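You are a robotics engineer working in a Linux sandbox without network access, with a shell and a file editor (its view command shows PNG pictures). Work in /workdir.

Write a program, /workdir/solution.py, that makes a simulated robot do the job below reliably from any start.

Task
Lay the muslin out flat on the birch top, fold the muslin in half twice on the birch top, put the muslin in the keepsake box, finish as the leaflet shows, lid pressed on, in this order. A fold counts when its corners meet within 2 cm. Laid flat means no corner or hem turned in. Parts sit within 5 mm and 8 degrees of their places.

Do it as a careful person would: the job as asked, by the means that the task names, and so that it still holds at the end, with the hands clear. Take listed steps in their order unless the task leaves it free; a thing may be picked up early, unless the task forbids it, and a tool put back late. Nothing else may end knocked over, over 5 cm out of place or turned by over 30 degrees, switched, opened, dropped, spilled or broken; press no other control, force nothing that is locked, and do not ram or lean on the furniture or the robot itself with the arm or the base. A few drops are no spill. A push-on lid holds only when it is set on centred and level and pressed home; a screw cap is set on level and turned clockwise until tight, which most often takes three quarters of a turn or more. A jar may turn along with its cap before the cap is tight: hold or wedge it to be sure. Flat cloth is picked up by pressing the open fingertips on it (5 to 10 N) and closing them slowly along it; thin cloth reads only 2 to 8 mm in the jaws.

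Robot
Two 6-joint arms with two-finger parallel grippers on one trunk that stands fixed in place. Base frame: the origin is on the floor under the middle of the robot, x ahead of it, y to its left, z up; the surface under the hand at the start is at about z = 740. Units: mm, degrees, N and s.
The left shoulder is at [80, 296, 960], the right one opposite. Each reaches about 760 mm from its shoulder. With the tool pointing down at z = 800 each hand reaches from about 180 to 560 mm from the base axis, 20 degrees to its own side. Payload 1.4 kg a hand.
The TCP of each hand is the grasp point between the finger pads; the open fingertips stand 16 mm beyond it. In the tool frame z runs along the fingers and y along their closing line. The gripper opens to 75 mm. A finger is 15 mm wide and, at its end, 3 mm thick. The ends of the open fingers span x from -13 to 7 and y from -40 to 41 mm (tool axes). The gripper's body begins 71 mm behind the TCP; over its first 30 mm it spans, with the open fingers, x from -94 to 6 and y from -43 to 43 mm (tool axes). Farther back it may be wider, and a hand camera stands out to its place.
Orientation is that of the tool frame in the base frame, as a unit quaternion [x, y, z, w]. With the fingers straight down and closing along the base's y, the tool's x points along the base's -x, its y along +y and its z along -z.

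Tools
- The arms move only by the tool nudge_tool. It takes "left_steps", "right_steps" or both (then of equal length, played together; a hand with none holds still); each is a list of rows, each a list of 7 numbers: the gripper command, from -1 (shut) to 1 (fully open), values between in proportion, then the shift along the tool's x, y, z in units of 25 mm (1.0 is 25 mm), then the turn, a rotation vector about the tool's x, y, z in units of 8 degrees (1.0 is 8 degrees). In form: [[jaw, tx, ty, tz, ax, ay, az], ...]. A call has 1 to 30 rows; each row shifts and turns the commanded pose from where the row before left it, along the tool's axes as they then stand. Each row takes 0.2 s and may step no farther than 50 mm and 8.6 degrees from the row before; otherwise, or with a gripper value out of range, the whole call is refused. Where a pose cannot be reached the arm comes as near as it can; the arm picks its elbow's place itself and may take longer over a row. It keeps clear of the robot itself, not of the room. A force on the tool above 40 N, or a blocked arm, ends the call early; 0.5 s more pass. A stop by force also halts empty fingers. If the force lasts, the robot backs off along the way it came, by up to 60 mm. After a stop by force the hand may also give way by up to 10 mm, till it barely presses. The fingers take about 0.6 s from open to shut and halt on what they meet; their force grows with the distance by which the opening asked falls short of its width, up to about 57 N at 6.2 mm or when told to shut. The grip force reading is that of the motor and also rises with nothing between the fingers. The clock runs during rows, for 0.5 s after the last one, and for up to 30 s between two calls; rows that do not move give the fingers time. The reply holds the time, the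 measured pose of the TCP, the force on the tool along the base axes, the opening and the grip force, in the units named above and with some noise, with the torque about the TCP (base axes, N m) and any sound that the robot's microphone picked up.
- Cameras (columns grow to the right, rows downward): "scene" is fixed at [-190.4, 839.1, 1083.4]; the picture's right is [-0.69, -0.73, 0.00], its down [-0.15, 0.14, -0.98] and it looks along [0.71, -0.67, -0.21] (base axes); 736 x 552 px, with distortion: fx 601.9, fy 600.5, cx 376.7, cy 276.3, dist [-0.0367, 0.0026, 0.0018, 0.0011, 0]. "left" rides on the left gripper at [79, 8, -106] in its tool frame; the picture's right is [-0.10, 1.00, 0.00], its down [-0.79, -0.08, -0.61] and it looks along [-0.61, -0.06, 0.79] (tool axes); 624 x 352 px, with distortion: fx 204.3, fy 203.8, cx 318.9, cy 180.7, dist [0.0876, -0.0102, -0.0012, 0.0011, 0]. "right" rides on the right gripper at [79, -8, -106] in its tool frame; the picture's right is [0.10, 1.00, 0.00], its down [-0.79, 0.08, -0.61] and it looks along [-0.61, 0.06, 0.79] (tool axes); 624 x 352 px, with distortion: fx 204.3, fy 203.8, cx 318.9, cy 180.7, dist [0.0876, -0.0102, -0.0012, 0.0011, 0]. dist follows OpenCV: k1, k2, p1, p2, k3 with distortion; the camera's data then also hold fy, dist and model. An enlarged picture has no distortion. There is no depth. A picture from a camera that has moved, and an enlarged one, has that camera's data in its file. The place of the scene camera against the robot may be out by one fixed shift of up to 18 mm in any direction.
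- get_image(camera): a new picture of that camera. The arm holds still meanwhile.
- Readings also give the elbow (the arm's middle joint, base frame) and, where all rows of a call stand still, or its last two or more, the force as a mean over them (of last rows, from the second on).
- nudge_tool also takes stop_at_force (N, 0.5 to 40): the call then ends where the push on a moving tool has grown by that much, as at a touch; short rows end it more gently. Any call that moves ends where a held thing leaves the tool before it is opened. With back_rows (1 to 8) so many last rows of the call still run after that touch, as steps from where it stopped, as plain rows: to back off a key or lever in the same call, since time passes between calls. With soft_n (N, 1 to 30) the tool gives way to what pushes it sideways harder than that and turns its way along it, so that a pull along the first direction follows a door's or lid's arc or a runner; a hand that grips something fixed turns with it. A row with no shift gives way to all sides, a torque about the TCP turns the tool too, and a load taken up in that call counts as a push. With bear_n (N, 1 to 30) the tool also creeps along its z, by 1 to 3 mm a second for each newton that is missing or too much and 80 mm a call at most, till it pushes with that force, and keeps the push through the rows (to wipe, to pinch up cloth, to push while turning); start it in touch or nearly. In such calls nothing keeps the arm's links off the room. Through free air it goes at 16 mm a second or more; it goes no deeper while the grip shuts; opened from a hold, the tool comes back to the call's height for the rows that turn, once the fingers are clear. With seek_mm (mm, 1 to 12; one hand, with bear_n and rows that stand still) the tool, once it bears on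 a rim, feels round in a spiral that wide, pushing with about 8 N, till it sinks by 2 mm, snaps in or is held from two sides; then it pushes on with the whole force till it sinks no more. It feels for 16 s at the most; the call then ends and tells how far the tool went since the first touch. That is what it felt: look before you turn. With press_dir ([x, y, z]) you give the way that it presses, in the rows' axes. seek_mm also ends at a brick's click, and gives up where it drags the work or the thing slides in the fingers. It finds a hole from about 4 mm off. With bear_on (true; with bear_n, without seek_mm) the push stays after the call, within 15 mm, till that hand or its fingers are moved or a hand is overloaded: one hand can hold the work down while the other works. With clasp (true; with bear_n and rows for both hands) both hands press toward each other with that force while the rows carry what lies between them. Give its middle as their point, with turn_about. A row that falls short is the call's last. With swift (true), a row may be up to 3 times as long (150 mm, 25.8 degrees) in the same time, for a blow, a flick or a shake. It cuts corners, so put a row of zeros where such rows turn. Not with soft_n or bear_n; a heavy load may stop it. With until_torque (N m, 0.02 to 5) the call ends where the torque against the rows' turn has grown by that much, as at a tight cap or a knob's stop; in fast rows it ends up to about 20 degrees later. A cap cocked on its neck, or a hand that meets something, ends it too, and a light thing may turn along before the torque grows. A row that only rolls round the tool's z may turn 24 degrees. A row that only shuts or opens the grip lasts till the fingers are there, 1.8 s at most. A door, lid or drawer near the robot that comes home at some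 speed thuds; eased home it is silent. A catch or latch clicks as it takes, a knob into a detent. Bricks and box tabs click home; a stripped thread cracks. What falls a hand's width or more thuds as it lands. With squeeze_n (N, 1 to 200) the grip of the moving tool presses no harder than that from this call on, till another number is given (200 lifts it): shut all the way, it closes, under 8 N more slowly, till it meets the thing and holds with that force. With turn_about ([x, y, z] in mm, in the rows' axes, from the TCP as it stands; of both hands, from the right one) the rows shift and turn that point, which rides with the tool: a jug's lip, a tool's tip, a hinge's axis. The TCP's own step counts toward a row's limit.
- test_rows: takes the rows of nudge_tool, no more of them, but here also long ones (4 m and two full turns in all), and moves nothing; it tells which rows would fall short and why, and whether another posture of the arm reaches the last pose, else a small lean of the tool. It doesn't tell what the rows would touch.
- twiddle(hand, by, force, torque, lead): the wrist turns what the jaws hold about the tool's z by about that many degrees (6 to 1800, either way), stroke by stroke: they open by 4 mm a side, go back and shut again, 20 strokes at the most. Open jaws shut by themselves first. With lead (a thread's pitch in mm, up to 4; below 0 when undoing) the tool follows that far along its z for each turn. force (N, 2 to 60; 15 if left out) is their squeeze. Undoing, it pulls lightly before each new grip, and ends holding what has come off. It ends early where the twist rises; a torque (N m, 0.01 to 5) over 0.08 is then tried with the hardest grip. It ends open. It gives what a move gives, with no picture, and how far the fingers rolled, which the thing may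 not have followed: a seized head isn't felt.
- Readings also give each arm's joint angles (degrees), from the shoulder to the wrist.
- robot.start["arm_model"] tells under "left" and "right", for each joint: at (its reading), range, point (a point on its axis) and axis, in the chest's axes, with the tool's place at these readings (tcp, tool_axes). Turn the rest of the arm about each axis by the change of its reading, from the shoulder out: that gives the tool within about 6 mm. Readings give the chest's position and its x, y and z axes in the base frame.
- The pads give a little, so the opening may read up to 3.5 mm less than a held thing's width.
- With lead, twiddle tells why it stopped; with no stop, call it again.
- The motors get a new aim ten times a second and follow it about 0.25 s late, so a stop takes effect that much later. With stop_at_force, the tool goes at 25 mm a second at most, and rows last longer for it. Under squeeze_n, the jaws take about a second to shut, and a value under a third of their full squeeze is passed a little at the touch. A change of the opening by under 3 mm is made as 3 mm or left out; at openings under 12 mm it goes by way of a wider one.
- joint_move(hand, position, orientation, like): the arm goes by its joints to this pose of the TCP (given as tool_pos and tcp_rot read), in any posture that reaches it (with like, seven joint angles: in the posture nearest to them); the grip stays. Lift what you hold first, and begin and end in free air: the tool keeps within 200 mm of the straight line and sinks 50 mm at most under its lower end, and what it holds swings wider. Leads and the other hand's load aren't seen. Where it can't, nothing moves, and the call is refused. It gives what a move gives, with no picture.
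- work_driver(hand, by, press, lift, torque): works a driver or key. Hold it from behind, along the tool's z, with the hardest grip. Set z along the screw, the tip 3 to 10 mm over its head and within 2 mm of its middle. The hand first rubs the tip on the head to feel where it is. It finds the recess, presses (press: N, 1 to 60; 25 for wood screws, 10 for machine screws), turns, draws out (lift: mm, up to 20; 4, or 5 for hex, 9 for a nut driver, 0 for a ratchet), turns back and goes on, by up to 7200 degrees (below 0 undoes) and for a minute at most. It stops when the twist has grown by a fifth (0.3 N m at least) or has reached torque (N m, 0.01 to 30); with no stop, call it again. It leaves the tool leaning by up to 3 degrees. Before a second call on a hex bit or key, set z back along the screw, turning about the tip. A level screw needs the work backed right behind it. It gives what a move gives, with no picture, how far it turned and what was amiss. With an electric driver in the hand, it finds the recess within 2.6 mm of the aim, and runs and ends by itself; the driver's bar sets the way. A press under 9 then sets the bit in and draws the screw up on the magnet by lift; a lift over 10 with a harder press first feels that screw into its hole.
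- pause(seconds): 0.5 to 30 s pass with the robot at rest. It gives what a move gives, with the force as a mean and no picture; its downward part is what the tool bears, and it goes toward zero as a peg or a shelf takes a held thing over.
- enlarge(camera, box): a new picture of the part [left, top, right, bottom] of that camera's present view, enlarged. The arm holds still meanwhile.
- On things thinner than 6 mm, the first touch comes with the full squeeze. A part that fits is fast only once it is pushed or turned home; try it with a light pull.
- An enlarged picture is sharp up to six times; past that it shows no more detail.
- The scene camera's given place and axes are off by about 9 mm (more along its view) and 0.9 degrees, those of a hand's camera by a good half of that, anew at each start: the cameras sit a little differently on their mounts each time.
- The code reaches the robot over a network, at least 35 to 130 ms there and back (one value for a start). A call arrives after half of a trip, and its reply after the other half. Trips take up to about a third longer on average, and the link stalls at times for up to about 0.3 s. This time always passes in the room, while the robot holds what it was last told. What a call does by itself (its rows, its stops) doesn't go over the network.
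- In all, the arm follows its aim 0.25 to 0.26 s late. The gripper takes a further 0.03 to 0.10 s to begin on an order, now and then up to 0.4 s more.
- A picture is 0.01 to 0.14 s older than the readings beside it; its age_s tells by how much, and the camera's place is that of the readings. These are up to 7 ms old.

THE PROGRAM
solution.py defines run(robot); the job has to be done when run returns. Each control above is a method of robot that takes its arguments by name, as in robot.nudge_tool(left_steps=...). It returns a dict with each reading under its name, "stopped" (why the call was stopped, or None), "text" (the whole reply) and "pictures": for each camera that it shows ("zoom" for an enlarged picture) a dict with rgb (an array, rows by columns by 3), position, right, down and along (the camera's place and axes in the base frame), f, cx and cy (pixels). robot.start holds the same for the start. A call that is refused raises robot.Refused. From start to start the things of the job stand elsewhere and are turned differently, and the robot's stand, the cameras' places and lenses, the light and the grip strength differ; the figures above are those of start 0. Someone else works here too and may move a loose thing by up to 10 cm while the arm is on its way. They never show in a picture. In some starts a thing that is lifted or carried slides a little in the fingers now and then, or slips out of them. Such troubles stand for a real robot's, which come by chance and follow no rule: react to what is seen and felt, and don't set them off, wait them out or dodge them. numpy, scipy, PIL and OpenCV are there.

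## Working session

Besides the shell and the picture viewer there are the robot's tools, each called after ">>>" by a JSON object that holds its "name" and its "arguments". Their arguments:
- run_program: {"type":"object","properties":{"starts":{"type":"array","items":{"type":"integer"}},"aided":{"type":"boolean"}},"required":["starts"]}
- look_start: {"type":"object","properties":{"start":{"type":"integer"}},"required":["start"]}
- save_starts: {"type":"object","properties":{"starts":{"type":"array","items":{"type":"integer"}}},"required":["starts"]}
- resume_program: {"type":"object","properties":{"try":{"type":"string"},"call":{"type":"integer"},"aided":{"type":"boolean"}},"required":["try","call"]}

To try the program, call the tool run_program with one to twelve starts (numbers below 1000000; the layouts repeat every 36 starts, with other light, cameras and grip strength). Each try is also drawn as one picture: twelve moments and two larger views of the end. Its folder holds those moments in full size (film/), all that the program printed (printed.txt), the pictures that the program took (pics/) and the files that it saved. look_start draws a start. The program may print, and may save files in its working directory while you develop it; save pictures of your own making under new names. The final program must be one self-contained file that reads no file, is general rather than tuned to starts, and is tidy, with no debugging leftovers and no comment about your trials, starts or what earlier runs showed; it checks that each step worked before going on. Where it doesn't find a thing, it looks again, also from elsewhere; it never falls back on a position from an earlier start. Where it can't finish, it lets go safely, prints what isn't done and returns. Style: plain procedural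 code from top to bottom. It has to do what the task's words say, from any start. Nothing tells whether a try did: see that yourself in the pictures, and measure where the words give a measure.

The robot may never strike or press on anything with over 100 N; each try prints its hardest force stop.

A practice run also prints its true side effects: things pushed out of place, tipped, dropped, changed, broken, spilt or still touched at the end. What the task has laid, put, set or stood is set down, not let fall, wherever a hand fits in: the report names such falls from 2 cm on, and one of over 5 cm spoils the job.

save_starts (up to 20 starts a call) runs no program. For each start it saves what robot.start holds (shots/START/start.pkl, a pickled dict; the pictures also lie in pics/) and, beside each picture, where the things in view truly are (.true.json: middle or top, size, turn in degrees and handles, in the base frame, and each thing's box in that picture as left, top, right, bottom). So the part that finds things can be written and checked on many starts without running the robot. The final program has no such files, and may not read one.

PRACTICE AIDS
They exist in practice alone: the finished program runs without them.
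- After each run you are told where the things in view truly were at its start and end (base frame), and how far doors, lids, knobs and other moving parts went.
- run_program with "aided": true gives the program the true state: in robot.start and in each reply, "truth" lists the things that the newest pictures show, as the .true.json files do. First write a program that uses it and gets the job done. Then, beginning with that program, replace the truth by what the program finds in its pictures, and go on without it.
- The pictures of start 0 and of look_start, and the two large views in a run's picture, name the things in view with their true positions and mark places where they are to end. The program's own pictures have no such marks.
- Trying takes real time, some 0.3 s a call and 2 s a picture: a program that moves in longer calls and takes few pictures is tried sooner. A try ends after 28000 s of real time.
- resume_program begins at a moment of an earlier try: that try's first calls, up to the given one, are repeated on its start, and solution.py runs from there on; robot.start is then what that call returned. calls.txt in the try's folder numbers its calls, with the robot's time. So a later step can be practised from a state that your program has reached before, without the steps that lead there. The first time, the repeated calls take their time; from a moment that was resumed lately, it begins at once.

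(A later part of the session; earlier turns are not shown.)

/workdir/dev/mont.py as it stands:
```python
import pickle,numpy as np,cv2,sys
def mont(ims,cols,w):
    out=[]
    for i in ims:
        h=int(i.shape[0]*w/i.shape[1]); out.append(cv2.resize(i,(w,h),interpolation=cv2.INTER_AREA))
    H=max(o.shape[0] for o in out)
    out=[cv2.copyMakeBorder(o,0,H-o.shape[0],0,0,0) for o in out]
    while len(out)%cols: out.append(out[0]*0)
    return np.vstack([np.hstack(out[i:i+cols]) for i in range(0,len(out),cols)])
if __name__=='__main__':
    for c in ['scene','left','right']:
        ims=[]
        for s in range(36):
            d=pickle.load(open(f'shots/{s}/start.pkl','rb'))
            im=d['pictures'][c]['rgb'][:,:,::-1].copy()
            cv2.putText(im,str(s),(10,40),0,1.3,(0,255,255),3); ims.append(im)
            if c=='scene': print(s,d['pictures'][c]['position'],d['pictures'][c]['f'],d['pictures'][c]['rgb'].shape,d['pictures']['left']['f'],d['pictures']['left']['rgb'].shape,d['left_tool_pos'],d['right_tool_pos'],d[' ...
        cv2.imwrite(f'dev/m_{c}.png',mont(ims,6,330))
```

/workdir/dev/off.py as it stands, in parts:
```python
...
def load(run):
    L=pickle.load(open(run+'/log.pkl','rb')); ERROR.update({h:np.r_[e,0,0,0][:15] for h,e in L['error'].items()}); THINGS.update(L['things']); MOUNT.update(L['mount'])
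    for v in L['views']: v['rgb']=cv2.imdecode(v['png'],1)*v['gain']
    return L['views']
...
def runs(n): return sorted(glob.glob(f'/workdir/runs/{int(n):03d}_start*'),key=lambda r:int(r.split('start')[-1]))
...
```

>>> {"name": "run_program", "arguments": {"starts": [2,3,6,7,10,11,12,13,14,16,18,19], "aided": true}}

```text
start 2: the program ran to its end; ended at 641 s after 526 calls; force stops 0; side effects: none; picture: runs/122_start2/film.png
truly, at the start (base frame, mm): muslin middle [455.0, 46.0, 760.0], its own corners [[371.0, 82.0, 749.0], [409.0, -1.0, 741.0], [529.0, 8.0, 742.0], [467.0, 124.0, 741.0]], 22% lying open; birch top top [536.0, -5.0, 740.0], turned -90.0 degrees; keepsake box inside top [375.0, 315.0, 744.0], turned -90.0 degrees; little tray middle [561.0, -171.0, 756.0], turned -114.0 degrees; tooth tin middle [568.0, -422.0, 756.0], turned 80.0 degrees; toy brick middle [460.0, -394.0, 758.0], turned -90.0 degrees; keepsake lid middle [348.0, -226.0, 769.0], turned 95.0 degrees; keepsake box middle [375.0, 315.0, 775.0], turned -90.0 degrees; lid board middle [440.0, -275.0, 743.0], turned -90.0 degrees
truly, at the end (base frame, mm): muslin middle [433.0, 99.0, 742.0], its own corners [[562.0, 230.0, 741.0], [562.0, -28.0, 741.0], [296.0, -36.0, 741.0], [298.0, 236.0, 741.0]], 97% lying open; birch top top [536.0, -5.0, 740.0], turned -90.0 degrees; keepsake box inside top [538.0, 556.0, 744.0], turned -90.0 degrees; little tray middle [561.0, -171.0, 756.0], turned -114.0 degrees; tooth tin middle [568.0, -422.0, 756.0], turned 80.0 degrees; toy brick middle [460.0, -394.0, 758.0], turned -90.0 degrees; keepsake lid middle [311.0, -241.0, 768.0], turned 90.0 degrees; lid board middle [440.0, -275.0, 743.0], turned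 -90.0 degrees; keepsake box middle [538.0, 556.0, 775.0], turned -90.0 degrees

start 3: the program ran to its end; ended at 633 s after 490 calls; force stops 0; side effects: none; picture: runs/122_start3/film.png
truly, at the start (base frame, mm): muslin middle [482.0, 32.0, 761.0], its own corners [[398.0, 53.0, 746.0], [441.0, -11.0, 741.0], [567.0, 3.0, 741.0], [490.0, 116.0, 741.0]], 23% lying open; birch top top [536.0, -5.0, 740.0], turned -90.0 degrees; keepsake box inside top [375.0, 315.0, 744.0], turned -90.0 degrees; little tray middle [563.0, -213.0, 756.0], turned -88.0 degrees; tooth tin middle [542.0, -375.0, 758.0], turned -169.0 degrees; toy brick middle [612.0, -378.0, 755.0], turned 0.0 degrees; keepsake lid middle [381.0, -191.0, 769.0], turned -14.0 degrees; room light switch middle [300.0, -483.0, 1150.0], slid to -0.0 (shut 0.0, open 4.0); keepsake box middle [375.0, 315.0, 775.0], turned -90.0 degrees; lid board middle [438.0, -248.0, 743.0], turned -88.0 degrees
truly, at the end (base frame, mm): muslin middle [422.0, 105.0, 743.0], its own corners [[550.0, 246.0, 747.0], [300.0, 205.0, 753.0], [294.0, -32.0, 761.0], [547.0, -11.0, 751.0]], 90% lying open; birch top top [536.0, -5.0, 740.0], turned -90.0 degrees; little tray middle [563.0, -213.0, 756.0], turned -88.0 degrees; tooth tin middle [542.0, -375.0, 758.0], turned -169.0 degrees; toy brick middle [612.0, -378.0, 755.0], turned 0.0 degrees; keepsake lid middle [311.0, -242.0, 769.0], turned 0.0 degrees; lid board middle [438.0, -248.0, 743.0], turned -88.0 degrees
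truly, parts that move: room light switch slides from 0 (shut) to 4 (open) mm: -0 at the start, -0 to -0 on the way, -0 at the end; pink kit box left lid wing turns from 90 (shut) to 0 (open) degrees: 0 at the start, 0 to 0 on the way, 0 at the end; pink kit box lid flap turns from 90 (shut) to 0 (open) degrees: 0 at the start, 0 to 0 on the way, 0 at the end; pink kit box lid turns from 90 (shut) to 0 (open) degrees: -0 at the start, -0 to -0 on the way, -0 at the end

start 6: the program ran to its end; ended at 643 s after 470 calls; force stops 0; side effects: none; picture: runs/122_start6/film.png
truly, at the start (base frame, mm): muslin middle [468.0, 30.0, 758.0], its own corners [[371.0, 55.0, 746.0], [412.0, -16.0, 740.0], [520.0, -63.0, 741.0], [474.0, 125.0, 741.0]], 27% lying open; birch top top [536.0, -5.0, 740.0], turned -90.0 degrees; keepsake box inside top [375.0, 315.0, 744.0], turned -90.0 degrees; little tray middle [572.0, -196.0, 756.0], turned -84.0 degrees; tooth tin middle [584.0, -338.0, 758.0], turned -84.0 degrees; toy brick middle [520.0, -377.0, 757.0], turned -95.0 degrees; keepsake lid middle [400.0, -223.0, 769.0], turned -84.0 degrees; keepsake box middle [375.0, 315.0, 775.0], turned -90.0 degrees; lid board middle [451.0, -242.0, 743.0], turned -84.0 degrees
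truly, at the end (base frame, mm): muslin middle [380.0, 67.0, 744.0], its own corners [[301.0, 205.0, 746.0], [478.0, 154.0, 747.0], [475.0, -56.0, 764.0], [276.0, -28.0, 762.0]], 79% lying open; birch top top [536.0, -5.0, 740.0], turned -90.0 degrees; keepsake box inside top [542.0, 556.0, 744.0], turned -90.0 degrees; little tray middle [572.0, -196.0, 756.0], turned -84.0 degrees; tooth tin middle [584.0, -338.0, 758.0], turned -84.0 degrees; toy brick middle [521.0, -377.0, 756.0], turned -95.0 degrees; keepsake lid middle [311.0, -241.0, 769.0], turned -90.0 degrees; lid board middle [451.0, -242.0, 743.0], turned -84.0 degrees

start 7: the program ran to its end; ended at 339 s after 270 calls; force stops 0; side effects: muslin is still touched; picture: runs/122_start7/film.png
truly, at the start (base frame, mm): muslin middle [476.0, -52.0, 760.0], its own corners [[388.0, -30.0, 741.0], [432.0, -102.0, 741.0], [533.0, -80.0, 741.0], [506.0, 37.0, 740.0]], 22% lying open; birch top top [536.0, -105.0, 740.0], turned -90.0 degrees; keepsake box inside top [375.0, 215.0, 744.0], turned -90.0 degrees; little tray middle [584.0, -333.0, 756.0], turned -93.0 degrees; tooth tin middle [572.0, -475.0, 758.0], turned -93.0 degrees; toy brick middle [423.0, -502.0, 756.0], turned 139.0 degrees; keepsake lid middle [383.0, -271.0, 769.0], turned 11.0 degrees; keepsake box middle [375.0, 215.0, 775.0], turned -90.0 degrees; lid board middle [456.0, -358.0, 743.0], turned -93.0 degrees
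truly, at the end (base frame, mm): muslin middle [447.0, -18.0, 743.0], its own corners [[539.0, 102.0, 741.0], [521.0, -170.0, 741.0], [298.0, -128.0, 752.0], [346.0, 139.0, 741.0]], 86% lying open; birch top top [536.0, -105.0, 740.0], turned -90.0 degrees; keepsake box inside top [537.0, 455.0, 744.0], turned -91.0 degrees; little tray middle [584.0, -333.0, 756.0], turned -93.0 degrees; tooth tin middle [572.0, -475.0, 758.0], turned -93.0 degrees; keepsake lid middle [313.0, -343.0, 769.0], turned 0.0 degrees; lid board middle [456.0, -358.0, 743.0], turned -93.0 degrees; pink baby t-shirt middle [741.0, -12.0, 770.0], its own corners (two of the hem, then the upper outer ends) [[681.0, -48.0, 742.0], [722.0, -27.0, 741.0], [817.0, -62.0, 744.0], [698.0, 79.0, 741.0]], the middle of its top edge [816.0, 32.0, 749.0], 24% lying open; leaflet middle [749.0, -375.0, 873.0], turned -90.0 degrees; leaflet middle [749.0, 370.0, 873.0], turned -90.0 degrees; keepsake box middle [537.0, 455.0, 775.0], turned -91.0 degrees
EXC KeyError: 'right'

start 10: the program ran to its end; ended at 662 s after 555 calls; force stops 0; side effects: none; picture: runs/122_start10/film.png
truly, at the start (base frame, mm): muslin middle [463.0, 54.0, 761.0], its own corners [[390.0, 97.0, 749.0], [410.0, 12.0, 741.0], [514.0, 1.0, 786.0], [470.0, 131.0, 741.0]], 20% lying open; birch top top [536.0, -5.0, 740.0], turned -90.0 degrees; keepsake box inside top [375.0, 315.0, 744.0], turned -90.0 degrees; little tray middle [591.0, -220.0, 756.0], turned -86.0 degrees; tooth tin middle [588.0, -398.0, 756.0], turned -64.0 degrees; toy brick middle [497.0, -404.0, 756.0], turned 149.0 degrees; keepsake lid middle [418.0, -239.0, 769.0], turned -86.0 degrees; keepsake box middle [375.0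, 315.0, 775.0], turned -90.0 degrees; lid board middle [468.0, -260.0, 743.0], turned -86.0 degrees; room light switch middle [300.0, -483.0, 1150.0], slid to -0.0 (shut 0.0, open 4.0)
truly, at the end (base frame, mm): muslin middle [418.0, 91.0, 742.0], its own corners [[298.0, 227.0, 741.0], [291.0, -44.0, 754.0], [550.0, -47.0, 750.0], [546.0, 212.0, 743.0]], 96% lying open; birch top top [536.0, -5.0, 740.0], turned -90.0 degrees; little tray middle [591.0, -220.0, 756.0], turned -86.0 degrees; toy brick middle [497.0, -404.0, 756.0], turned 149.0 degrees; keepsake lid middle [312.0, -242.0, 769.0], turned -90.0 degrees; lid board middle [468.0, -260.0, 743.0], turned -86.0 degrees
truly, parts that move: room light switch slides from 0 (shut) to 4 (open) mm: -0 at the start, -0 to -0 on the way, -0 at the end; pink kit box left back ear turns from 90 (shut) to 0 (open) degrees: 0 at the start, 0 to 0 on the way, 0 at the end; pink kit box left lid wing turns from 90 (shut) to 0 (open) degrees: 0 at the start, 0 to 0 on the way, 0 at the end; pink kit box lid flap turns from 90 (shut) to 0 (open) degrees: 0 at the start, 0 to 0 on the way, 0 at the end; pink kit box left front ear turns from 90 (shut) to 0 (open) degrees: -0 at the start, -0 to -0 on the way, -0 at the end; pink kit box left side turns from 90 (shut) to 0 (open) degrees: -0 at the start, -0 to -0 on the way, -0 at the end; pink kit box lid turns from 90 (shut) to 0 (open) degrees: -0 at the start, -0 to -0 on the way, -0 at the end

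start 11: the program ran to its end; ended at 632 s after 483 calls; force stops 0; side effects: none; picture: runs/122_start11/film.png
truly, at the start (base frame, mm): muslin middle [515.0, 37.0, 758.0], its own corners [[415.0, 50.0, 749.0], [471.0, -8.0, 741.0], [569.0, -49.0, 742.0], [557.0, 141.0, 741.0]], 25% lying open; birch top top [536.0, -5.0, 740.0], turned -90.0 degrees; keepsake box inside top [375.0, 315.0, 744.0], turned -90.0 degrees; little tray middle [566.0, -243.0, 756.0], turned -90.0 degrees; tooth tin middle [609.0, -409.0, 757.0], turned 171.0 degrees; toy brick middle [493.0, -388.0, 758.0], turned 83.0 degrees; keepsake lid middle [392.0, -250.0, 769.0], turned -90.0 degrees; keepsake box middle [375.0, 315.0, 775.0], turned -90.0 degrees; lid board middle [440.0, -275.0, 743.0], turned -90.0 degrees; room light switch middle [300.0, -483.0, 1150.0], slid to -0.0 (shut 0.0, open 4.0)
truly, at the end (base frame, mm): muslin middle [412.0, 87.0, 742.0], its own corners [[284.0, 229.0, 741.0], [334.0, -22.0, 741.0], [539.0, -58.0, 747.0], [546.0, 200.0, 748.0]], 89% lying open; birch top top [536.0, -5.0, 740.0], turned -90.0 degrees; keepsake box inside top [539.0, 557.0, 744.0], turned -90.0 degrees; little tray middle [566.0, -243.0, 756.0], turned -90.0 degrees; tooth tin middle [609.0, -409.0, 757.0], turned 171.0 degrees; toy brick middle [493.0, -388.0, 758.0], turned 84.0 degrees; keepsake lid middle [312.0, -240.0, 768.0], turned -90.0 degrees; lid board middle [440.0, -275.0, 743.0], turned -90.0 degrees
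truly, parts that move: room light switch slides from 0 (shut) to 4 (open) mm: -0 at the start, -0 to -0 on the way, -0 at the end

start 12: the program ran to its end; ended at 630 s after 507 calls; force stops 0; side effects: none; picture: runs/122_start12/film.png
truly, at the start (base frame, mm): muslin middle [470.0, 42.0, 763.0], its own corners [[390.0, 89.0, 741.0], [411.0, -9.0, 740.0], [523.0, 19.0, 741.0], [496.0, 148.0, 741.0]], 23% lying open; birch top top [536.0, -5.0, 740.0], turned -90.0 degrees; keepsake box inside top [375.0, 315.0, 744.0], turned -90.0 degrees; little tray middle [580.0, -253.0, 756.0], turned -91.0 degrees; tooth tin middle [574.0, -395.0, 758.0], turned -91.0 degrees; toy brick middle [472.0, -402.0, 758.0], turned -91.0 degrees; keepsake lid middle [403.0, -177.0, 769.0], turned -72.0 degrees; room light switch middle [300.0, -483.0, 1150.0], slid to -0.0 (shut 0.0, open 4.0); keepsake box middle [375.0, 315.0, 775.0], turned -90.0 degrees; lid board middle [454.0, -283.0, 743.0], turned -91.0 degrees
truly, at the end (base frame, mm): muslin middle [412.0, 80.0, 742.0], its own corners [[324.0, 225.0, 748.0], [337.0, -34.0, 742.0], [526.0, -67.0, 743.0], [553.0, 202.0, 746.0]], 87% lying open; birch top top [536.0, -5.0, 740.0], turned -90.0 degrees; keepsake box inside top [535.0, 559.0, 744.0], turned -90.0 degrees; little tray middle [580.0, -253.0, 756.0], turned -91.0 degrees; tooth tin middle [574.0, -395.0, 758.0], turned -91.0 degrees; toy brick middle [472.0, -403.0, 758.0], turned -91.0 degrees; keepsake lid middle [310.0, -242.0, 768.0], turned -90.0 degrees; lid board middle [454.0, -283.0, 743.0], turned -91.0 degrees
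truly, parts that move: room light switch slides from 0 (shut) to 4 (open) mm: -0 at the start, -0 to -0 on the way, -0 at the end

start 13: the program ran to its end; ended at 635 s after 501 calls; force stops 0; side effects: none; picture: runs/122_start13/film.png
truly, at the start (base frame, mm): muslin middle [485.0, 45.0, 759.0], its own corners [[396.0, 64.0, 747.0], [437.0, -2.0, 741.0], [545.0, -30.0, 742.0], [504.0, 133.0, 741.0]], 22% lying open; birch top top [536.0, -5.0, 740.0], turned -90.0 degrees; keepsake box inside top [375.0, 315.0, 744.0], turned -90.0 degrees; little tray middle [591.0, -236.0, 756.0], turned -92.0 degrees; tooth tin middle [558.0, -413.0, 756.0], turned 14.0 degrees; toy brick middle [388.0, -386.0, 758.0], turned -66.0 degrees; keepsake lid middle [415.0, -204.0, 769.0], turned 13.0 degrees; keepsake box middle [375.0, 315.0, 775.0], turned -90.0 degrees; lid board middle [465.0, -265.0, 743.0], turned -92.0 degrees
truly, at the end (base frame, mm): muslin middle [426.0, 82.0, 742.0], its own corners [[529.0, -63.0, 741.0], [541.0, 212.0, 741.0], [297.0, 226.0, 748.0], [290.0, -39.0, 749.0]], 93% lying open; birch top top [536.0, -5.0, 740.0], turned -90.0 degrees; keepsake box inside top [538.0, 556.0, 744.0], turned -90.0 degrees; little tray middle [591.0, -236.0, 756.0], turned -92.0 degrees; tooth tin middle [558.0, -413.0, 756.0], turned 14.0 degrees; toy brick middle [388.0, -386.0, 758.0], turned -66.0 degrees; keepsake lid middle [311.0, -239.0, 769.0], turned 0.0 degrees; lid board middle [465.0, -265.0, 743.0], turned -92.0 degrees; keepsake box middle [538.0, 556.0, 775.0], turned -90.0 degrees

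start 14: the program ran to its end; ended at 631 s after 476 calls; force stops 0; side effects: none; picture: runs/122_start14/film.png
truly, at the start (base frame, mm): muslin middle [432.0, 45.0, 758.0], its own corners [[356.0, 81.0, 746.0], [382.0, 9.0, 741.0], [479.0, -39.0, 741.0], [472.0, 141.0, 741.0]], 22% lying open; birch top top [536.0, -5.0, 740.0], turned -90.0 degrees; keepsake box inside top [375.0, 315.0, 744.0], turned -90.0 degrees; little tray middle [569.0, -147.0, 756.0], turned -75.0 degrees; tooth tin middle [608.0, -354.0, 758.0], turned 148.0 degrees; toy brick middle [514.0, -395.0, 758.0], turned -2.0 degrees; keepsake lid middle [403.0, -262.0, 769.0], turned -82.0 degrees; keepsake box middle [375.0, 315.0, 775.0], turned -90.0 degrees; lid board middle [454.0, -280.0, 743.0], turned -82.0 degrees
truly, at the end (base frame, mm): muslin middle [411.0, 105.0, 742.0], its own corners [[327.0, 252.0, 763.0], [323.0, 0.0, 742.0], [499.0, -47.0, 741.0], [532.0, 215.0, 741.0]], 83% lying open; birch top top [536.0, -5.0, 740.0], turned -90.0 degrees; keepsake box inside top [539.0, 559.0, 744.0], turned -90.0 degrees; little tray middle [569.0, -147.0, 756.0], turned -75.0 degrees; tooth tin middle [608.0, -354.0, 758.0], turned 148.0 degrees; toy brick middle [515.0, -395.0, 758.0], turned -2.0 degrees; keepsake lid middle [314.0, -243.0, 768.0], turned -90.0 degrees; lid board middle [454.0, -280.0, 743.0], turned -82.0 degrees; keepsake box middle [539.0, 559.0, 775.0], turned -90.0 degrees

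start 16: the program ran to its end; ended at 638 s after 511 calls; force stops 0; side effects: none; picture: runs/122_start16/film.png
truly, at the start (base frame, mm): muslin middle [489.0, 46.0, 761.0], its own corners [[403.0, 66.0, 745.0], [440.0, 1.0, 741.0], [566.0, -9.0, 742.0], [494.0, 128.0, 741.0]], 24% lying open; birch top top [536.0, -5.0, 740.0], turned -90.0 degrees; keepsake box inside top [375.0, 315.0, 744.0], turned -90.0 degrees; little tray middle [570.0, -246.0, 756.0], turned -92.0 degrees; tooth tin middle [539.0, -412.0, 758.0], turned -157.0 degrees; toy brick middle [356.0, -399.0, 758.0], turned 177.0 degrees; keepsake lid middle [357.0, -167.0, 768.0], turned -3.0 degrees; keepsake box middle [375.0, 315.0, 775.0], turned -90.0 degrees; lid board middle [443.0, -275.0, 743.0], turned -92.0 degrees
truly, at the end (base frame, mm): muslin middle [423.0, 90.0, 742.0], its own corners [[290.0, -43.0, 741.0], [522.0, -32.0, 741.0], [562.0, 220.0, 747.0], [306.0, 227.0, 753.0]], 93% lying open; birch top top [536.0, -5.0, 740.0], turned -90.0 degrees; keepsake box inside top [538.0, 559.0, 744.0], turned -90.0 degrees; little tray middle [570.0, -246.0, 756.0], turned -92.0 degrees; tooth tin middle [538.0, -412.0, 758.0], turned -157.0 degrees; toy brick middle [356.0, -398.0, 758.0], turned 177.0 degrees; keepsake lid middle [310.0, -241.0, 769.0], turned 0.0 degrees; lid board middle [443.0, -275.0, 743.0], turned -92.0 degrees; keepsake box middle [538.0, 559.0, 775.0], turned -90.0 degrees

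start 18: the program ran to its end; ended at 664 s after 537 calls; force stops 0; side effects: none; picture: runs/122_start18/film.png
truly, at the start (base frame, mm): muslin middle [524.0, 38.0, 762.0], its own corners [[455.0, 72.0, 741.0], [487.0, -14.0, 741.0], [573.0, -34.0, 800.0], [522.0, 155.0, 741.0]], 22% lying open; birch top top [536.0, -5.0, 740.0], turned -90.0 degrees; keepsake box inside top [375.0, 315.0, 744.0], turned -90.0 degrees; little tray middle [566.0, -243.0, 756.0], turned -90.0 degrees; tooth tin middle [599.0, -416.0, 757.0], turned -138.0 degrees; toy brick middle [409.0, -375.0, 758.0], turned -123.0 degrees; keepsake lid middle [360.0, -184.0, 768.0], turned 102.0 degrees; room light switch middle [300.0, -483.0, 1150.0], slid to -0.0 (shut 0.0, open 4.0); keepsake box middle [375.0, 315.0, 775.0], turned -90.0 degrees; lid board middle [440.0, -275.0, 743.0], turned -90.0 degrees
truly, at the end (base frame, mm): muslin middle [423.0, 87.0, 743.0], its own corners [[340.0, 217.0, 763.0], [337.0, -31.0, 744.0], [530.0, -51.0, 741.0], [542.0, 208.0, 750.0]], 87% lying open; birch top top [536.0, -5.0, 740.0], turned -90.0 degrees; keepsake box inside top [537.0, 559.0, 744.0], turned -90.0 degrees; little tray middle [566.0, -243.0, 756.0], turned -90.0 degrees; tooth tin middle [599.0, -416.0, 757.0], turned -138.0 degrees; keepsake lid middle [311.0, -229.0, 768.0], turned 90.0 degrees; lid board middle [440.0, -275.0, 743.0], turned -90.0 degrees
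truly, parts that move: room light switch slides from 0 (shut) to 4 (open) mm: -0 at the start, -0 to -0 on the way, -0 at the end; pink kit box left lid wing turns from 90 (shut) to 0 (open) degrees: 0 at the start, 0 to 0 on the way, 0 at the end; pink kit box lid flap turns from 90 (shut) to 0 (open) degrees: 0 at the start, 0 to 0 on the way, 0 at the end; pink kit box lid turns from 90 (shut) to 0 (open) degrees: -0 at the start, -0 to -0 on the way, -0 at the end

start 19: the program ran to its end; ended at 621 s after 467 calls; force stops 0; side effects: none; picture: runs/122_start19/film.png
truly, at the start (base frame, mm): muslin middle [505.0, 48.0, 761.0], its own corners [[410.0, 57.0, 744.0], [427.0, -27.0, 741.0], [555.0, -32.0, 743.0], [517.0, 96.0, 752.0]], 23% lying open; birch top top [536.0, -5.0, 740.0], turned -90.0 degrees; keepsake box inside top [375.0, 315.0, 744.0], turned -90.0 degrees; little tray middle [587.0, -187.0, 756.0], turned -80.0 degrees; tooth tin middle [457.0, -418.0, 758.0], turned -97.0 degrees; toy brick middle [364.0, -399.0, 758.0], turned 96.0 degrees; keepsake lid middle [369.0, -249.0, 769.0], turned 91.0 degrees; room light switch middle [300.0, -483.0, 1150.0], slid to -0.0 (shut 0.0, open 4.0); keepsake box middle [375.0, 315.0, 775.0], turned -90.0 degrees; lid board middle [448.0, -290.0, 743.0], turned -93.0 degrees
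truly, at the end (base frame, mm): muslin middle [344.0, 89.0, 751.0], its own corners [[327.0, 214.0, 744.0], [329.0, -39.0, 755.0], [359.0, 96.0, 761.0], [377.0, 150.0, 753.0]], 30% lying open; birch top top [536.0, -5.0, 740.0], turned -90.0 degrees; keepsake box inside top [536.0, 557.0, 744.0], turned -90.0 degrees; little tray middle [587.0, -187.0, 756.0], turned -80.0 degrees; tooth tin middle [457.0, -418.0, 758.0], turned -97.0 degrees; toy brick middle [364.0, -399.0, 758.0], turned 96.0 degrees; keepsake lid middle [311.0, -241.0, 768.0], turned 90.0 degrees; lid board middle [448.0, -290.0, 743.0], turned -93.0 degrees
truly, parts that move: room light switch slides from 0 (shut) to 4 (open) mm: -0 at the start, -0 to -0 on the way, -0 at the end
```

```bash
cd /workdir/dev; cat > t71.py <<'E'
from off import *
R=[]
for n in sys.argv[1].split(','):
  for r in runs(n):
    for x in pickle.load(open(r+'/log.pkl','rb'))['extra'] or []: R.append(dict(x,run=r))
def mode(x): return 'miss' if x['open']<.5 else 'face' if x['dz']>7 else 'pleat'
def tab(name,key,R):
    print('--',name)
    for k in sorted(set(map(key,R))):
        S=[mode(x) for x in R if key(x)==k]; print('  ',k,len(S),{m:S.count(m) for m in ('face','pleat','miss')})
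if __name__=='__main__':
  print(len(R))
  F=[x for x in R if abs(x['inset'])<7 and x['cz']<4]
  print('flat corners',len(F))
  for name,key in dict(s=lambda x:x['s'],slope=lambda x:round(x['slope']/2)*2,a=lambda x:round(x['ac']/5)*5,w=lambda x:x['w'],slow=lambda x:x['slow'],hard=lambda x:x['hard'],hand=lambda x:x['hand'],corner=lambda x:x['corner'],side=lambda x:round(x['side']/5)*5).items(): tab(name,key,F)
  tab('others',lambda x:(abs(x['inset'])>=7,x['cz']>=4),R)
  tab('opening',lambda x:x['open'],R)
E
python3 t71.py 122; python3 st3.py 122 | cut -c1-10 >/dev/null; for s in 2 3 6 10 11 12 13 14 16 18 19; do grep " look " ../runs/122_start$s/out.txt | awk '{print $(NF-2)}' | tr '\n' ' '; echo; done
```

```text
240
flat corners 102
-- s
   0.0 28 {'face': 5, 'pleat': 12, 'miss': 11}
   2.0 21 {'face': 3, 'pleat': 17, 'miss': 1}
   4.0 23 {'face': 2, 'pleat': 7, 'miss': 14}
   6.0 30 {'face': 1, 'pleat': 4, 'miss': 25}
-- slope
   0 28 {'face': 5, 'pleat': 12, 'miss': 11}
   2 21 {'face': 3, 'pleat': 17, 'miss': 1}
   4 24 {'face': 2, 'pleat': 7, 'miss': 15}
   6 29 {'face': 1, 'pleat': 4, 'miss': 24}
-- a
   5 1 {'face': 0, 'pleat': 0, 'miss': 1}
   10 17 {'face': 0, 'pleat': 3, 'miss': 14}
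   15 25 {'face': 3, 'pleat': 8, 'miss': 14}
   20 24 {'face': 1, 'pleat': 9, 'miss': 14}
   25 22 {'face': 6, 'pleat': 10, 'miss': 6}
   30 13 {'face': 1, 'pleat': 10, 'miss': 2}
-- w
   30.0 38 {'face': 6, 'pleat': 12, 'miss': 20}
   38.0 34 {'face': 4, 'pleat': 17, 'miss': 13}
   46.0 30 {'face': 1, 'pleat': 11, 'miss': 18}
-- slow
   False 47 {'face': 4, 'pleat': 17, 'miss': 26}
   True 55 {'face': 7, 'pleat': 23, 'miss': 25}
-- hard
   False 52 {'face': 4, 'pleat': 24, 'miss': 24}
   True 50 {'face': 7, 'pleat': 16, 'miss': 27}
-- hand
   left 43 {'face': 9, 'pleat': 17, 'miss': 17}
   right 59 {'face': 2, 'pleat': 23, 'miss': 34}
-- corner
   0 26 {'face': 5, 'pleat': 8, 'miss': 13}
   1 34 {'face': 0, 'pleat': 11, 'miss': 23}
   2 21 {'face': 5, 'pleat': 6, 'miss': 10}
   3 21 {'face': 1, 'pleat': 15, 'miss': 5}
-- side
   0 1 {'face': 0, 'pleat': 0, 'miss': 1}
   5 5 {'face': 0, 'pleat': 3, 'miss': 2}
   10 12 {'face': 0, 'pleat': 9, 'miss': 3}
   15 18 {'face': 2, 'pleat': 9, 'miss': 7}
   20 61 {'face': 8, 'pleat': 19, 'miss': 34}
   25 4 {'face': 1, 'pleat': 0, 'miss': 3}
   30 1 {'face': 0, 'pleat': 0, 'miss': 1}
-- others
   (np.False_, np.False_) 102 {'face': 11, 'pleat': 40, 'miss': 51}
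   (np.False_, np.True_) 69 {'face': 34, 'pleat': 14, 'miss': 21}
   (np.True_, np.False_) 52 {'face': 0, 'pleat': 26, 'miss': 26}
   (np.True_, np.True_) 17 {'face': 8, 'pleat': 5, 'miss': 4}
-- opening
   0.0 97 {'face': 0, 'pleat': 0, 'miss': 97}
   0.2 1 {'face': 0, 'pleat': 0, 'miss': 1}
   0.3 2 {'face': 0, 'pleat': 0, 'miss': 2}
   0.4 2 {'face': 0, 'pleat': 0, 'miss': 2}
   0.7 3 {'face': 0, 'pleat': 3, 'miss': 0}
   0.8 2 {'face': 0, 'pleat': 2, 'miss': 0}
   1.0 2 {'face': 1, 'pleat': 1, 'miss': 0}
   1.1 2 {'face': 1, 'pleat': 1, 'miss': 0}
   1.2 6 {'face': 2, 'pleat': 4, 'miss': 0}
   1.3 4 {'face': 2, 'pleat': 2, 'miss': 0}
   1.4 11 {'face': 5, 'pleat': 6, 'miss': 0}
   1.5 12 {'face': 4, 'pleat': 8, 'miss': 0}
   1.6 19 {'face': 12, 'pleat': 7, 'miss': 0}
   1.7 21 {'face': 8, 'pleat': 13, 'miss': 0}
   1.8 13 {'face': 5, 'pleat': 8, 'miss': 0}
   1.9 15 {'face': 5, 'pleat': 10, 'miss': 0}
   2.0 9 {'face': 4, 'pleat': 5, 'miss': 0}
   2.1 3 {'face': 1, 'pleat': 2, 'miss': 0}
   2.2 10 {'face': 2, 'pleat': 8, 'miss': 0}
   2.3 4 {'face': 0, 'pleat': 4, 'miss': 0}
   2.4 1 {'face': 1, 'pleat': 0, 'miss': 0}
   4.4 1 {'face': 0, 'pleat': 1, 'miss': 0}
0.22 0.8 0.76 0.95 0.87 0.98 0.96 0.97 0.99 0.89 0.97 0.9 
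0.23 0.64 0.98 0.36 0.69 0.71 0.83 0.85 0.97 0.93 0.26 0.36 
0.27 0.55 0.57 0.6 0.46 0.41 0.26 0.65 0.68 0.81 0.69 0.69 0.62 0.59 0.4 0.54 
0.2 0.22 0.82 0.88 0.94 0.89 0.97 0.93 0.96 0.95 0.91 0.98 0.98 
0.25 0.77 0.96 0.98 1.0 0.98 0.98 0.94 0.98 0.98 0.96 0.96 
0.23 0.51 0.82 0.98 0.97 0.97 0.97 0.94 0.97 0.97 0.96 0.95 
0.22 0.53 0.95 0.49 0.67 0.99 0.98 0.98 0.95 0.96 0.94 0.94 0.85 
0.22 0.36 0.32 0.74 0.79 0.93 0.93 0.8 0.92 0.89 0.97 0.96 0.95 0.95 0.95 0.83 
0.24 0.25 0.26 0.27 0.73 0.52 0.74 0.84 0.85 0.86 0.94 0.95 0.97 
0.22 0.24 0.56 0.71 0.74 0.75 0.79 0.87 0.98 0.89 0.95 0.89 0.88 
0.23 0.71 0.95 0.97 0.3 0.62 0.94 0.37 0.36 0.53 0.93 0.96 0.43 
```

```bash
cd /workdir/dev; cat > t72.py <<'E'
from t71 import *
F=[x for x in R if 'after' in x]
for x in sorted(F,key=lambda x:(mode(x),x['dz'])):
    print(mode(x),x['hand'][0],'c',x['corner'],'s %.0f'%x['s'],'w %d'%x['w'],'sl' if x['slow'] else 'fa','h' if x['hard'] else ' ','ac %2.0f side %2.0f cz %2.0f in %3.0f | dz %3.0f din %3.0f op %.1f | lean %d'%(x['ac'],x['side'],x['cz'],x['inset'],x['dz'],x['din'],x['open'],x['lean']),x['after'].astype(int))
print([(x['open'],mode(x),x['lost']) for x in R if 'lost' in x])
E
python3 t72.py 122
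```

```text
face l c 0 s 0 w 46 sl   ac 26 side 23 cz  1 in   2 | dz   8 din  -1 op 2.4 | lean 30 [-2  2  3]
face l c 0 s 2 w 38 sl h ac 22 side 21 cz  6 in  -4 | dz   8 din   2 op 1.4 | lean 30 [13 17 32]
face r c 1 s 4 w 30 fa   ac 20 side  6 cz 11 in   3 | dz   9 din   0 op 1.8 | lean 45 [68 52  9]
face l c 0 s 0 w 30 sl h ac 23 side 20 cz  1 in   2 | dz   9 din  -3 op 1.7 | lean 45 [-4  0  3]
face l c 0 s 2 w 46 sl h ac 30 side 20 cz  6 in  -0 | dz   9 din  -3 op 2.1 | lean 30 [-2  5  1]
face l c 0 s 2 w 30 sl   ac 21 side 21 cz  1 in   2 | dz   9 din  -1 op 1.1 | lean 45 [-5  4  1]
face l c 2 s 0 w 30 fa h ac 16 side 17 cz  3 in   1 | dz   9 din  -1 op 1.6 | lean 30 [12  2 10]
face r c 2 s 2 w 46 sl   ac 10 side 23 cz  5 in  16 | dz   9 din  -0 op 2.0 | lean 45 [37  3  2]
face l c 0 s 0 w 38 sl   ac 22 side 17 cz  5 in   1 | dz  10 din   1 op 1.7 | lean 45 [2 3 1]
face l c 3 s 0 w 38 sl h ac 16 side 17 cz  6 in  -2 | dz  10 din  -2 op 2.0 | lean 30 [-5  1  1]
face r c 2 s 4 w 30 fa   ac 15 side 22 cz  4 in  -0 | dz  10 din   3 op 1.5 | lean 30 [47  4 13]
face l c 0 s 4 w 30 fa   ac 19 side 20 cz 11 in  -0 | dz  10 din   4 op 1.4 | lean 45 [1 3 1]
face l c 3 s 0 w 30 fa h ac 23 side 16 cz 12 in  -0 | dz  11 din  -2 op 1.8 | lean 30 [-9 -3 13]
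face l c 0 s 2 w 38 fa h ac 25 side 17 cz  8 in   2 | dz  11 din  -0 op 1.3 | lean 45 [10  4  1]
face l c 3 s 6 w 30 fa   ac 17 side 19 cz 12 in   2 | dz  11 din  -3 op 1.2 | lean 45 [-5  7  1]
face r c 2 s 6 w 38 sl h ac 19 side 14 cz 13 in   6 | dz  11 din  -2 op 1.4 | lean 30 [-3  3  1]
face r c 3 s 0 w 46 sl h ac 11 side 12 cz 11 in   2 | dz  11 din   5 op 1.6 | lean 30 [ 7 82  1]
face l c 2 s 6 w 30 sl   ac 31 side 19 cz  1 in   3 | dz  11 din  -3 op 1.6 | lean 45 [-5  1  3]
face l c 1 s 6 w 30 sl h ac 13 side 20 cz  8 in   0 | dz  12 din   5 op 1.2 | lean 45 [-5  5  1]
face r c 2 s 4 w 38 sl   ac 30 side 15 cz  7 in -13 | dz  12 din   2 op 1.9 | lean 45 [-2  1  1]
face l c 3 s 2 w 30 fa h ac 25 side 14 cz  5 in  -5 | dz  12 din  -2 op 1.3 | lean 45 [-1  8  2]
face l c 0 s 4 w 30 fa   ac 24 side 18 cz  7 in   2 | dz  12 din  -1 op 1.7 | lean 30 [12  3  1]
face r c 2 s 4 w 30 fa h ac 28 side 20 cz  9 in  -4 | dz  12 din  -2 op 1.6 | lean 30 [-2  0  1]
face l c 0 s 0 w 46 sl   ac 13 side 16 cz  6 in   1 | dz  12 din   0 op 1.7 | lean 30 [8 2 1]
face r c 2 s 6 w 30 fa   ac 17 side 20 cz  8 in  -0 | dz  12 din   4 op 1.4 | lean 45 [2 1 2]
face r c 2 s 0 w 30 sl   ac 24 side 22 cz  2 in  -2 | dz  13 din  -0 op 1.9 | lean 30 [1 2 8]
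face r c 1 s 0 w 38 fa   ac 22 side 18 cz 14 in   1 | dz  13 din  -1 op 1.6 | lean 45 [-1  5  4]
face l c 2 s 2 w 30 fa   ac 15 side 20 cz  6 in  -1 | dz  13 din  -1 op 1.6 | lean 45 [0 2 6]
face r c 2 s 0 w 46 sl h ac 14 side 18 cz 13 in   7 | dz  13 din   0 op 2.0 | lean 30 [-3  0  1]
face l c 0 s 2 w 38 sl   ac 24 side 21 cz 11 in   4 | dz  13 din  -2 op 2.0 | lean 30 [-2  5  4]
face r c 1 s 4 w 46 sl h ac 39 side 15 cz  5 in  -2 | dz  14 din   2 op 2.2 | lean 30 [ 5 19  6]
face l c 0 s 2 w 38 fa h ac 24 side 20 cz  1 in  -1 | dz  14 din  -2 op 1.6 | lean 45 [0 1 1]
face l c 0 s 4 w 38 fa h ac 24 side 19 cz  3 in  -4 | dz  14 din  -2 op 1.5 | lean 45 [7 5 1]
face r c 2 s 0 w 38 sl h ac 25 side 20 cz 13 in -13 | dz  14 din  -1 op 1.6 | lean 30 [-1  0  1]
face l c 2 s 2 w 38 sl h ac 20 side 13 cz 11 in  -6 | dz  14 din  -3 op 1.9 | lean 45 [3 5 1]
face l c 3 s 2 w 38 fa h ac 18 side 17 cz 13 in   4 | dz  15 din  -2 op 1.7 | lean 30 [-2  0  1]
face l c 1 s 0 w 38 sl h ac  8 side  8 cz 16 in  13 | dz  15 din  -0 op 1.8 | lean 30 [-4  3  1]
face l c 3 s 4 w 38 sl h ac 25 side 21 cz  1 in   0 | dz  17 din -11 op 2.2 | lean 30 [ 4 21 11]
face r c 1 s 4 w 30 sl   ac 20 side 23 cz  4 in  -3 | dz  19 din   1 op 1.5 | lean 45 [-1  5  3]
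face r c 0 s 2 w 46 sl   ac 20 side 20 cz 13 in  -0 | dz  19 din  -4 op 1.9 | lean 30 [ 8  3 12]
face r c 1 s 6 w 38 sl   ac 20 side  5 cz 24 in   9 | dz  25 din  -1 op 1.8 | lean 30 [ 2 10  1]
pleat l c 1 s 2 w 38 sl   ac  3 side 16 cz  1 in  11 | dz -13 din   5 op 2.0 | lean 45 [53  2  8]
pleat l c 3 s 2 w 46 fa   ac 14 side 21 cz  0 in  -2 | dz -11 din   2 op 2.2 | lean 30 [50 26 25]
pleat r c 1 s 2 w 46 fa h ac 21 side 24 cz  5 in  -4 | dz  -9 din  -7 op 1.7 | lean 45 [81 25  2]
pleat r c 3 s 2 w 30 sl h ac -23 side  9 cz  0 in  46 | dz  -5 din  22 op 2.0 | lean 45 [13 22  1]
pleat r c 1 s 0 w 38 sl h ac 31 side 17 cz  1 in  -1 | dz  -5 din  -8 op 2.2 | lean 45 [15 17 20]
pleat r c 1 s 6 w 46 sl   ac  9 side  8 cz  1 in   8 | dz  -5 din   3 op 1.7 | lean 30 [24 20  7]
pleat r c 1 s 4 w 38 fa h ac  4 side  4 cz  1 in  15 | dz  -4 din   2 op 1.0 | lean 45 [31 20  9]
pleat r c 3 s 6 w 30 fa h ac 15 side 10 cz  1 in   2 | dz  -4 din   1 op 1.2 | lean 30 [15 11  8]
pleat r c 1 s 6 w 38 sl   ac  0 side  3 cz  1 in  17 | dz  -4 din   9 op 1.7 | lean 45 [22 19  9]
pleat r c 3 s 4 w 30 fa   ac 12 side 15 cz  1 in   3 | dz  -3 din   4 op 1.2 | lean 45 [ 6 11 10]
pleat r c 1 s 4 w 30 fa   ac 15 side 12 cz  1 in   8 | dz  -3 din   2 op 1.7 | lean 30 [30 15 14]
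pleat l c 0 s 4 w 46 sl   ac 28 side  6 cz  1 in   1 | dz  -3 din   1 op 2.0 | lean 30 [ 1  4 11]
pleat l c 3 s 4 w 46 fa   ac 44 side 25 cz  2 in -23 | dz  -3 din -12 op 1.9 | lean 45 [ 7 13 24]
pleat r c 3 s 4 w 30 sl   ac 17 side 20 cz  1 in   0 | dz  -3 din   5 op 1.2 | lean 45 [3 9 9]
pleat l c 3 s 0 w 46 fa   ac 22 side 19 cz  1 in -11 | dz  -2 din   1 op 1.9 | lean 30 [12 17 16]
pleat l c 3 s 4 w 30 sl h ac 23 side 16 cz  7 in -18 | dz  -2 din -16 op 1.9 | lean 45 [35 13 19]
pleat l c 3 s 2 w 46 sl   ac 11 side 17 cz  1 in  13 | dz  -2 din   4 op 1.7 | lean 45 [45 11  6]
pleat l c 0 s 0 w 38 fa   ac 17 side 22 cz  9 in  -0 | dz  -2 din   7 op 1.5 | lean 45 [-2  0  1]
pleat r c 0 s 0 w 38 sl   ac 30 side 20 cz  1 in  -5 | dz  -2 din  -0 op 2.2 | lean 30 [-1  2 13]
pleat r c 0 s 6 w 30 sl   ac 23 side 18 cz  1 in  -2 | dz  -2 din  -4 op 4.4 | lean 45 [ 3  1 14]
pleat l c 3 s 0 w 30 sl h ac 30 side 15 cz  1 in  -6 | dz  -1 din  -1 op 2.2 | lean 30 [11  7 16]
pleat l c 0 s 0 w 38 sl h ac 15 side 18 cz  0 in  -3 | dz  -1 din  -0 op 1.3 | lean 30 [4 2 1]
pleat l c 3 s 4 w 46 sl   ac 18 side 10 cz 13 in  -0 | dz  -1 din   1 op 1.1 | lean 30 [39 20 25]
pleat r c 1 s 4 w 38 sl   ac 22 side 16 cz  1 in   3 | dz  -1 din  -0 op 1.4 | lean 30 [ 4 12 10]
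pleat l c 0 s 6 w 38 sl   ac 23 side 13 cz  8 in   5 | dz  -1 din  -2 op 1.4 | lean 30 [-3  1  1]
pleat l c 3 s 2 w 38 fa h ac 26 side 16 cz  1 in  -5 | dz  -1 din -11 op 1.6 | lean 45 [ 3  7 12]
pleat r c 1 s 2 w 38 fa h ac 16 side 18 cz  1 in  -1 | dz  -1 din   5 op 1.6 | lean 45 [ 9 13 13]
pleat l c 0 s 0 w 46 sl h ac 22 side 17 cz  1 in  -5 | dz  -1 din -18 op 0.8 | lean 30 [244  61   1]
pleat l c 3 s 4 w 46 fa   ac 19 side  7 cz  1 in   5 | dz  -1 din  -2 op 1.5 | lean 45 [28 19 25]
pleat r c 1 s 0 w 46 fa h ac 36 side 19 cz  2 in -18 | dz  -1 din  -2 op 1.5 | lean 45 [ 7  3 13]
pleat r c 2 s 6 w 30 fa   ac 26 side 18 cz  1 in -12 | dz  -1 din   0 op 1.8 | lean 45 [ 9 -3 14]
pleat l c 0 s 4 w 30 fa   ac 28 side 25 cz  1 in  -8 | dz  -0 din -15 op 1.7 | lean 45 [38  6 17]
pleat r c 2 s 4 w 46 sl   ac 27 side 20 cz  1 in -15 | dz  -0 din   4 op 1.7 | lean 30 [37  1 11]
pleat l c 3 s 0 w 30 sl   ac 21 side  8 cz  1 in   4 | dz  -0 din  -2 op 2.3 | lean 30 [ 8 18  8]
pleat r c 2 s 6 w 46 fa   ac 30 side 16 cz  4 in -12 | dz  -0 din  -2 op 1.6 | lean 45 [0 1 1]
pleat l c 0 s 0 w 30 sl   ac -26 side 13 cz  1 in  55 | dz  -0 din  34 op 1.9 | lean 45 [12  4 14]
pleat r c 1 s 2 w 46 fa   ac 23 side 22 cz  2 in   0 | dz  -0 din  -4 op 1.7 | lean 30 [ 5  6 13]
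pleat r c 0 s 4 w 30 fa   ac  6 side 22 cz  1 in  12 | dz   0 din  -0 op 1.6 | lean 45 [59  2  3]
pleat r c 2 s 0 w 30 sl   ac 27 side 17 cz  0 in -11 | dz   0 din   1 op 2.1 | lean 30 [ 9 -2 14]
pleat r c 1 s 2 w 38 sl h ac 20 side 15 cz  1 in  -3 | dz   0 din   2 op 1.7 | lean 30 [46 15  9]
pleat l c 3 s 4 w 46 sl h ac 26 side 14 cz  6 in   0 | dz   0 din  -0 op 1.5 | lean 45 [6 3 1]
pleat r c 2 s 4 w 30 fa h ac 28 side 22 cz  1 in -15 | dz   0 din  -0 op 1.8 | lean 30 [212  52   1]
pleat r c 1 s 0 w 38 sl   ac  8 side 10 cz  1 in   4 | dz   0 din   4 op 1.2 | lean 45 [39 14 12]
pleat r c 2 s 0 w 46 fa   ac 28 side 22 cz  1 in  -2 | dz   1 din   2 op 1.8 | lean 45 [ 8  0 14]
pleat l c 0 s 2 w 38 fa   ac 15 side  8 cz  1 in  -3 | dz   1 din  -2 op 1.6 | lean 45 [5 3 2]
pleat l c 1 s 4 w 46 fa h ac 38 side 22 cz  2 in -17 | dz   1 din  -2 op 1.8 | lean 45 [ 4  3 16]
pleat l c 3 s 2 w 30 sl   ac 21 side  9 cz  1 in  -3 | dz   1 din  -3 op 1.4 | lean 30 [ 7 12  8]
pleat r c 2 s 2 w 46 sl   ac 32 side 15 cz  3 in  -5 | dz   1 din  -3 op 2.2 | lean 30 [40  1  6]
pleat r c 2 s 2 w 46 sl   ac 29 side 21 cz  1 in  -0 | dz   1 din  -2 op 1.5 | lean 45 [41  0  3]
pleat r c 2 s 0 w 38 fa h ac 19 side 16 cz  1 in   9 | dz   1 din  -2 op 1.9 | lean 30 [45  2  4]
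pleat r c 1 s 0 w 38 fa h ac 28 side 16 cz  4 in  -6 | dz   1 din  -2 op 1.5 | lean 45 [17  8  9]
pleat r c 1 s 4 w 46 sl h ac 39 side 21 cz  1 in -21 | dz   2 din  -1 op 2.3 | lean 45 [ 8  3 15]
pleat r c 2 s 0 w 38 sl h ac 27 side 18 cz  2 in   1 | dz   2 din  -2 op 2.2 | lean 45 [37  1  6]
pleat l c 0 s 0 w 30 sl   ac 24 side 25 cz  6 in  -7 | dz   2 din   5 op 2.3 | lean 45 [44  7 22]
pleat r c 0 s 2 w 38 fa   ac  9 side 22 cz  1 in   9 | dz   2 din   0 op 1.6 | lean 45 [ 6  0 14]
pleat l c 3 s 2 w 38 sl   ac 25 side 15 cz  0 in   3 | dz   2 din   0 op 1.7 | lean 30 [17  7 12]
pleat l c 3 s 2 w 46 fa h ac 30 side 20 cz  2 in  -2 | dz   2 din  -2 op 1.9 | lean 30 [17  5 14]
pleat r c 2 s 0 w 46 sl   ac 22 side 20 cz  1 in  -8 | dz   2 din   0 op 2.0 | lean 45 [14  4 13]
pleat l c 3 s 2 w 38 fa h ac 21 side  9 cz 12 in   1 | dz   3 din  -2 op 1.9 | lean 30 [24 21 16]
pleat r c 2 s 4 w 30 sl   ac 24 side 22 cz  1 in   3 | dz   3 din   1 op 1.8 | lean 30 [ 3 -1 12]
pleat r c 1 s 2 w 38 fa   ac 31 side 21 cz  1 in  -2 | dz   4 din   0 op 1.9 | lean 30 [10  7 13]
pleat l c 3 s 6 w 30 sl   ac 19 side 11 cz 10 in   2 | dz   5 din   4 op 0.7 | lean 30 [214  -2   3]
pleat r c 1 s 0 w 30 sl h ac 18 side 17 cz  9 in  -2 | dz   6 din   1 op 1.8 | lean 30 [ 4 11  9]
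pleat r c 2 s 6 w 38 sl   ac 25 side 22 cz  1 in   2 | dz   6 din   3 op 1.7 | lean 30 [17  1 12]
pleat l c 3 s 2 w 38 fa h ac 15 side  8 cz  3 in   4 | dz   7 din  -3 op 1.4 | lean 45 [-1 10  4]
[(1.7, 'face', False), (0.7, 'pleat', True), (1.3, 'pleat', True), (1.6, 'face', False), (1.8, 'face', False), (1.8, 'pleat', True)]
```

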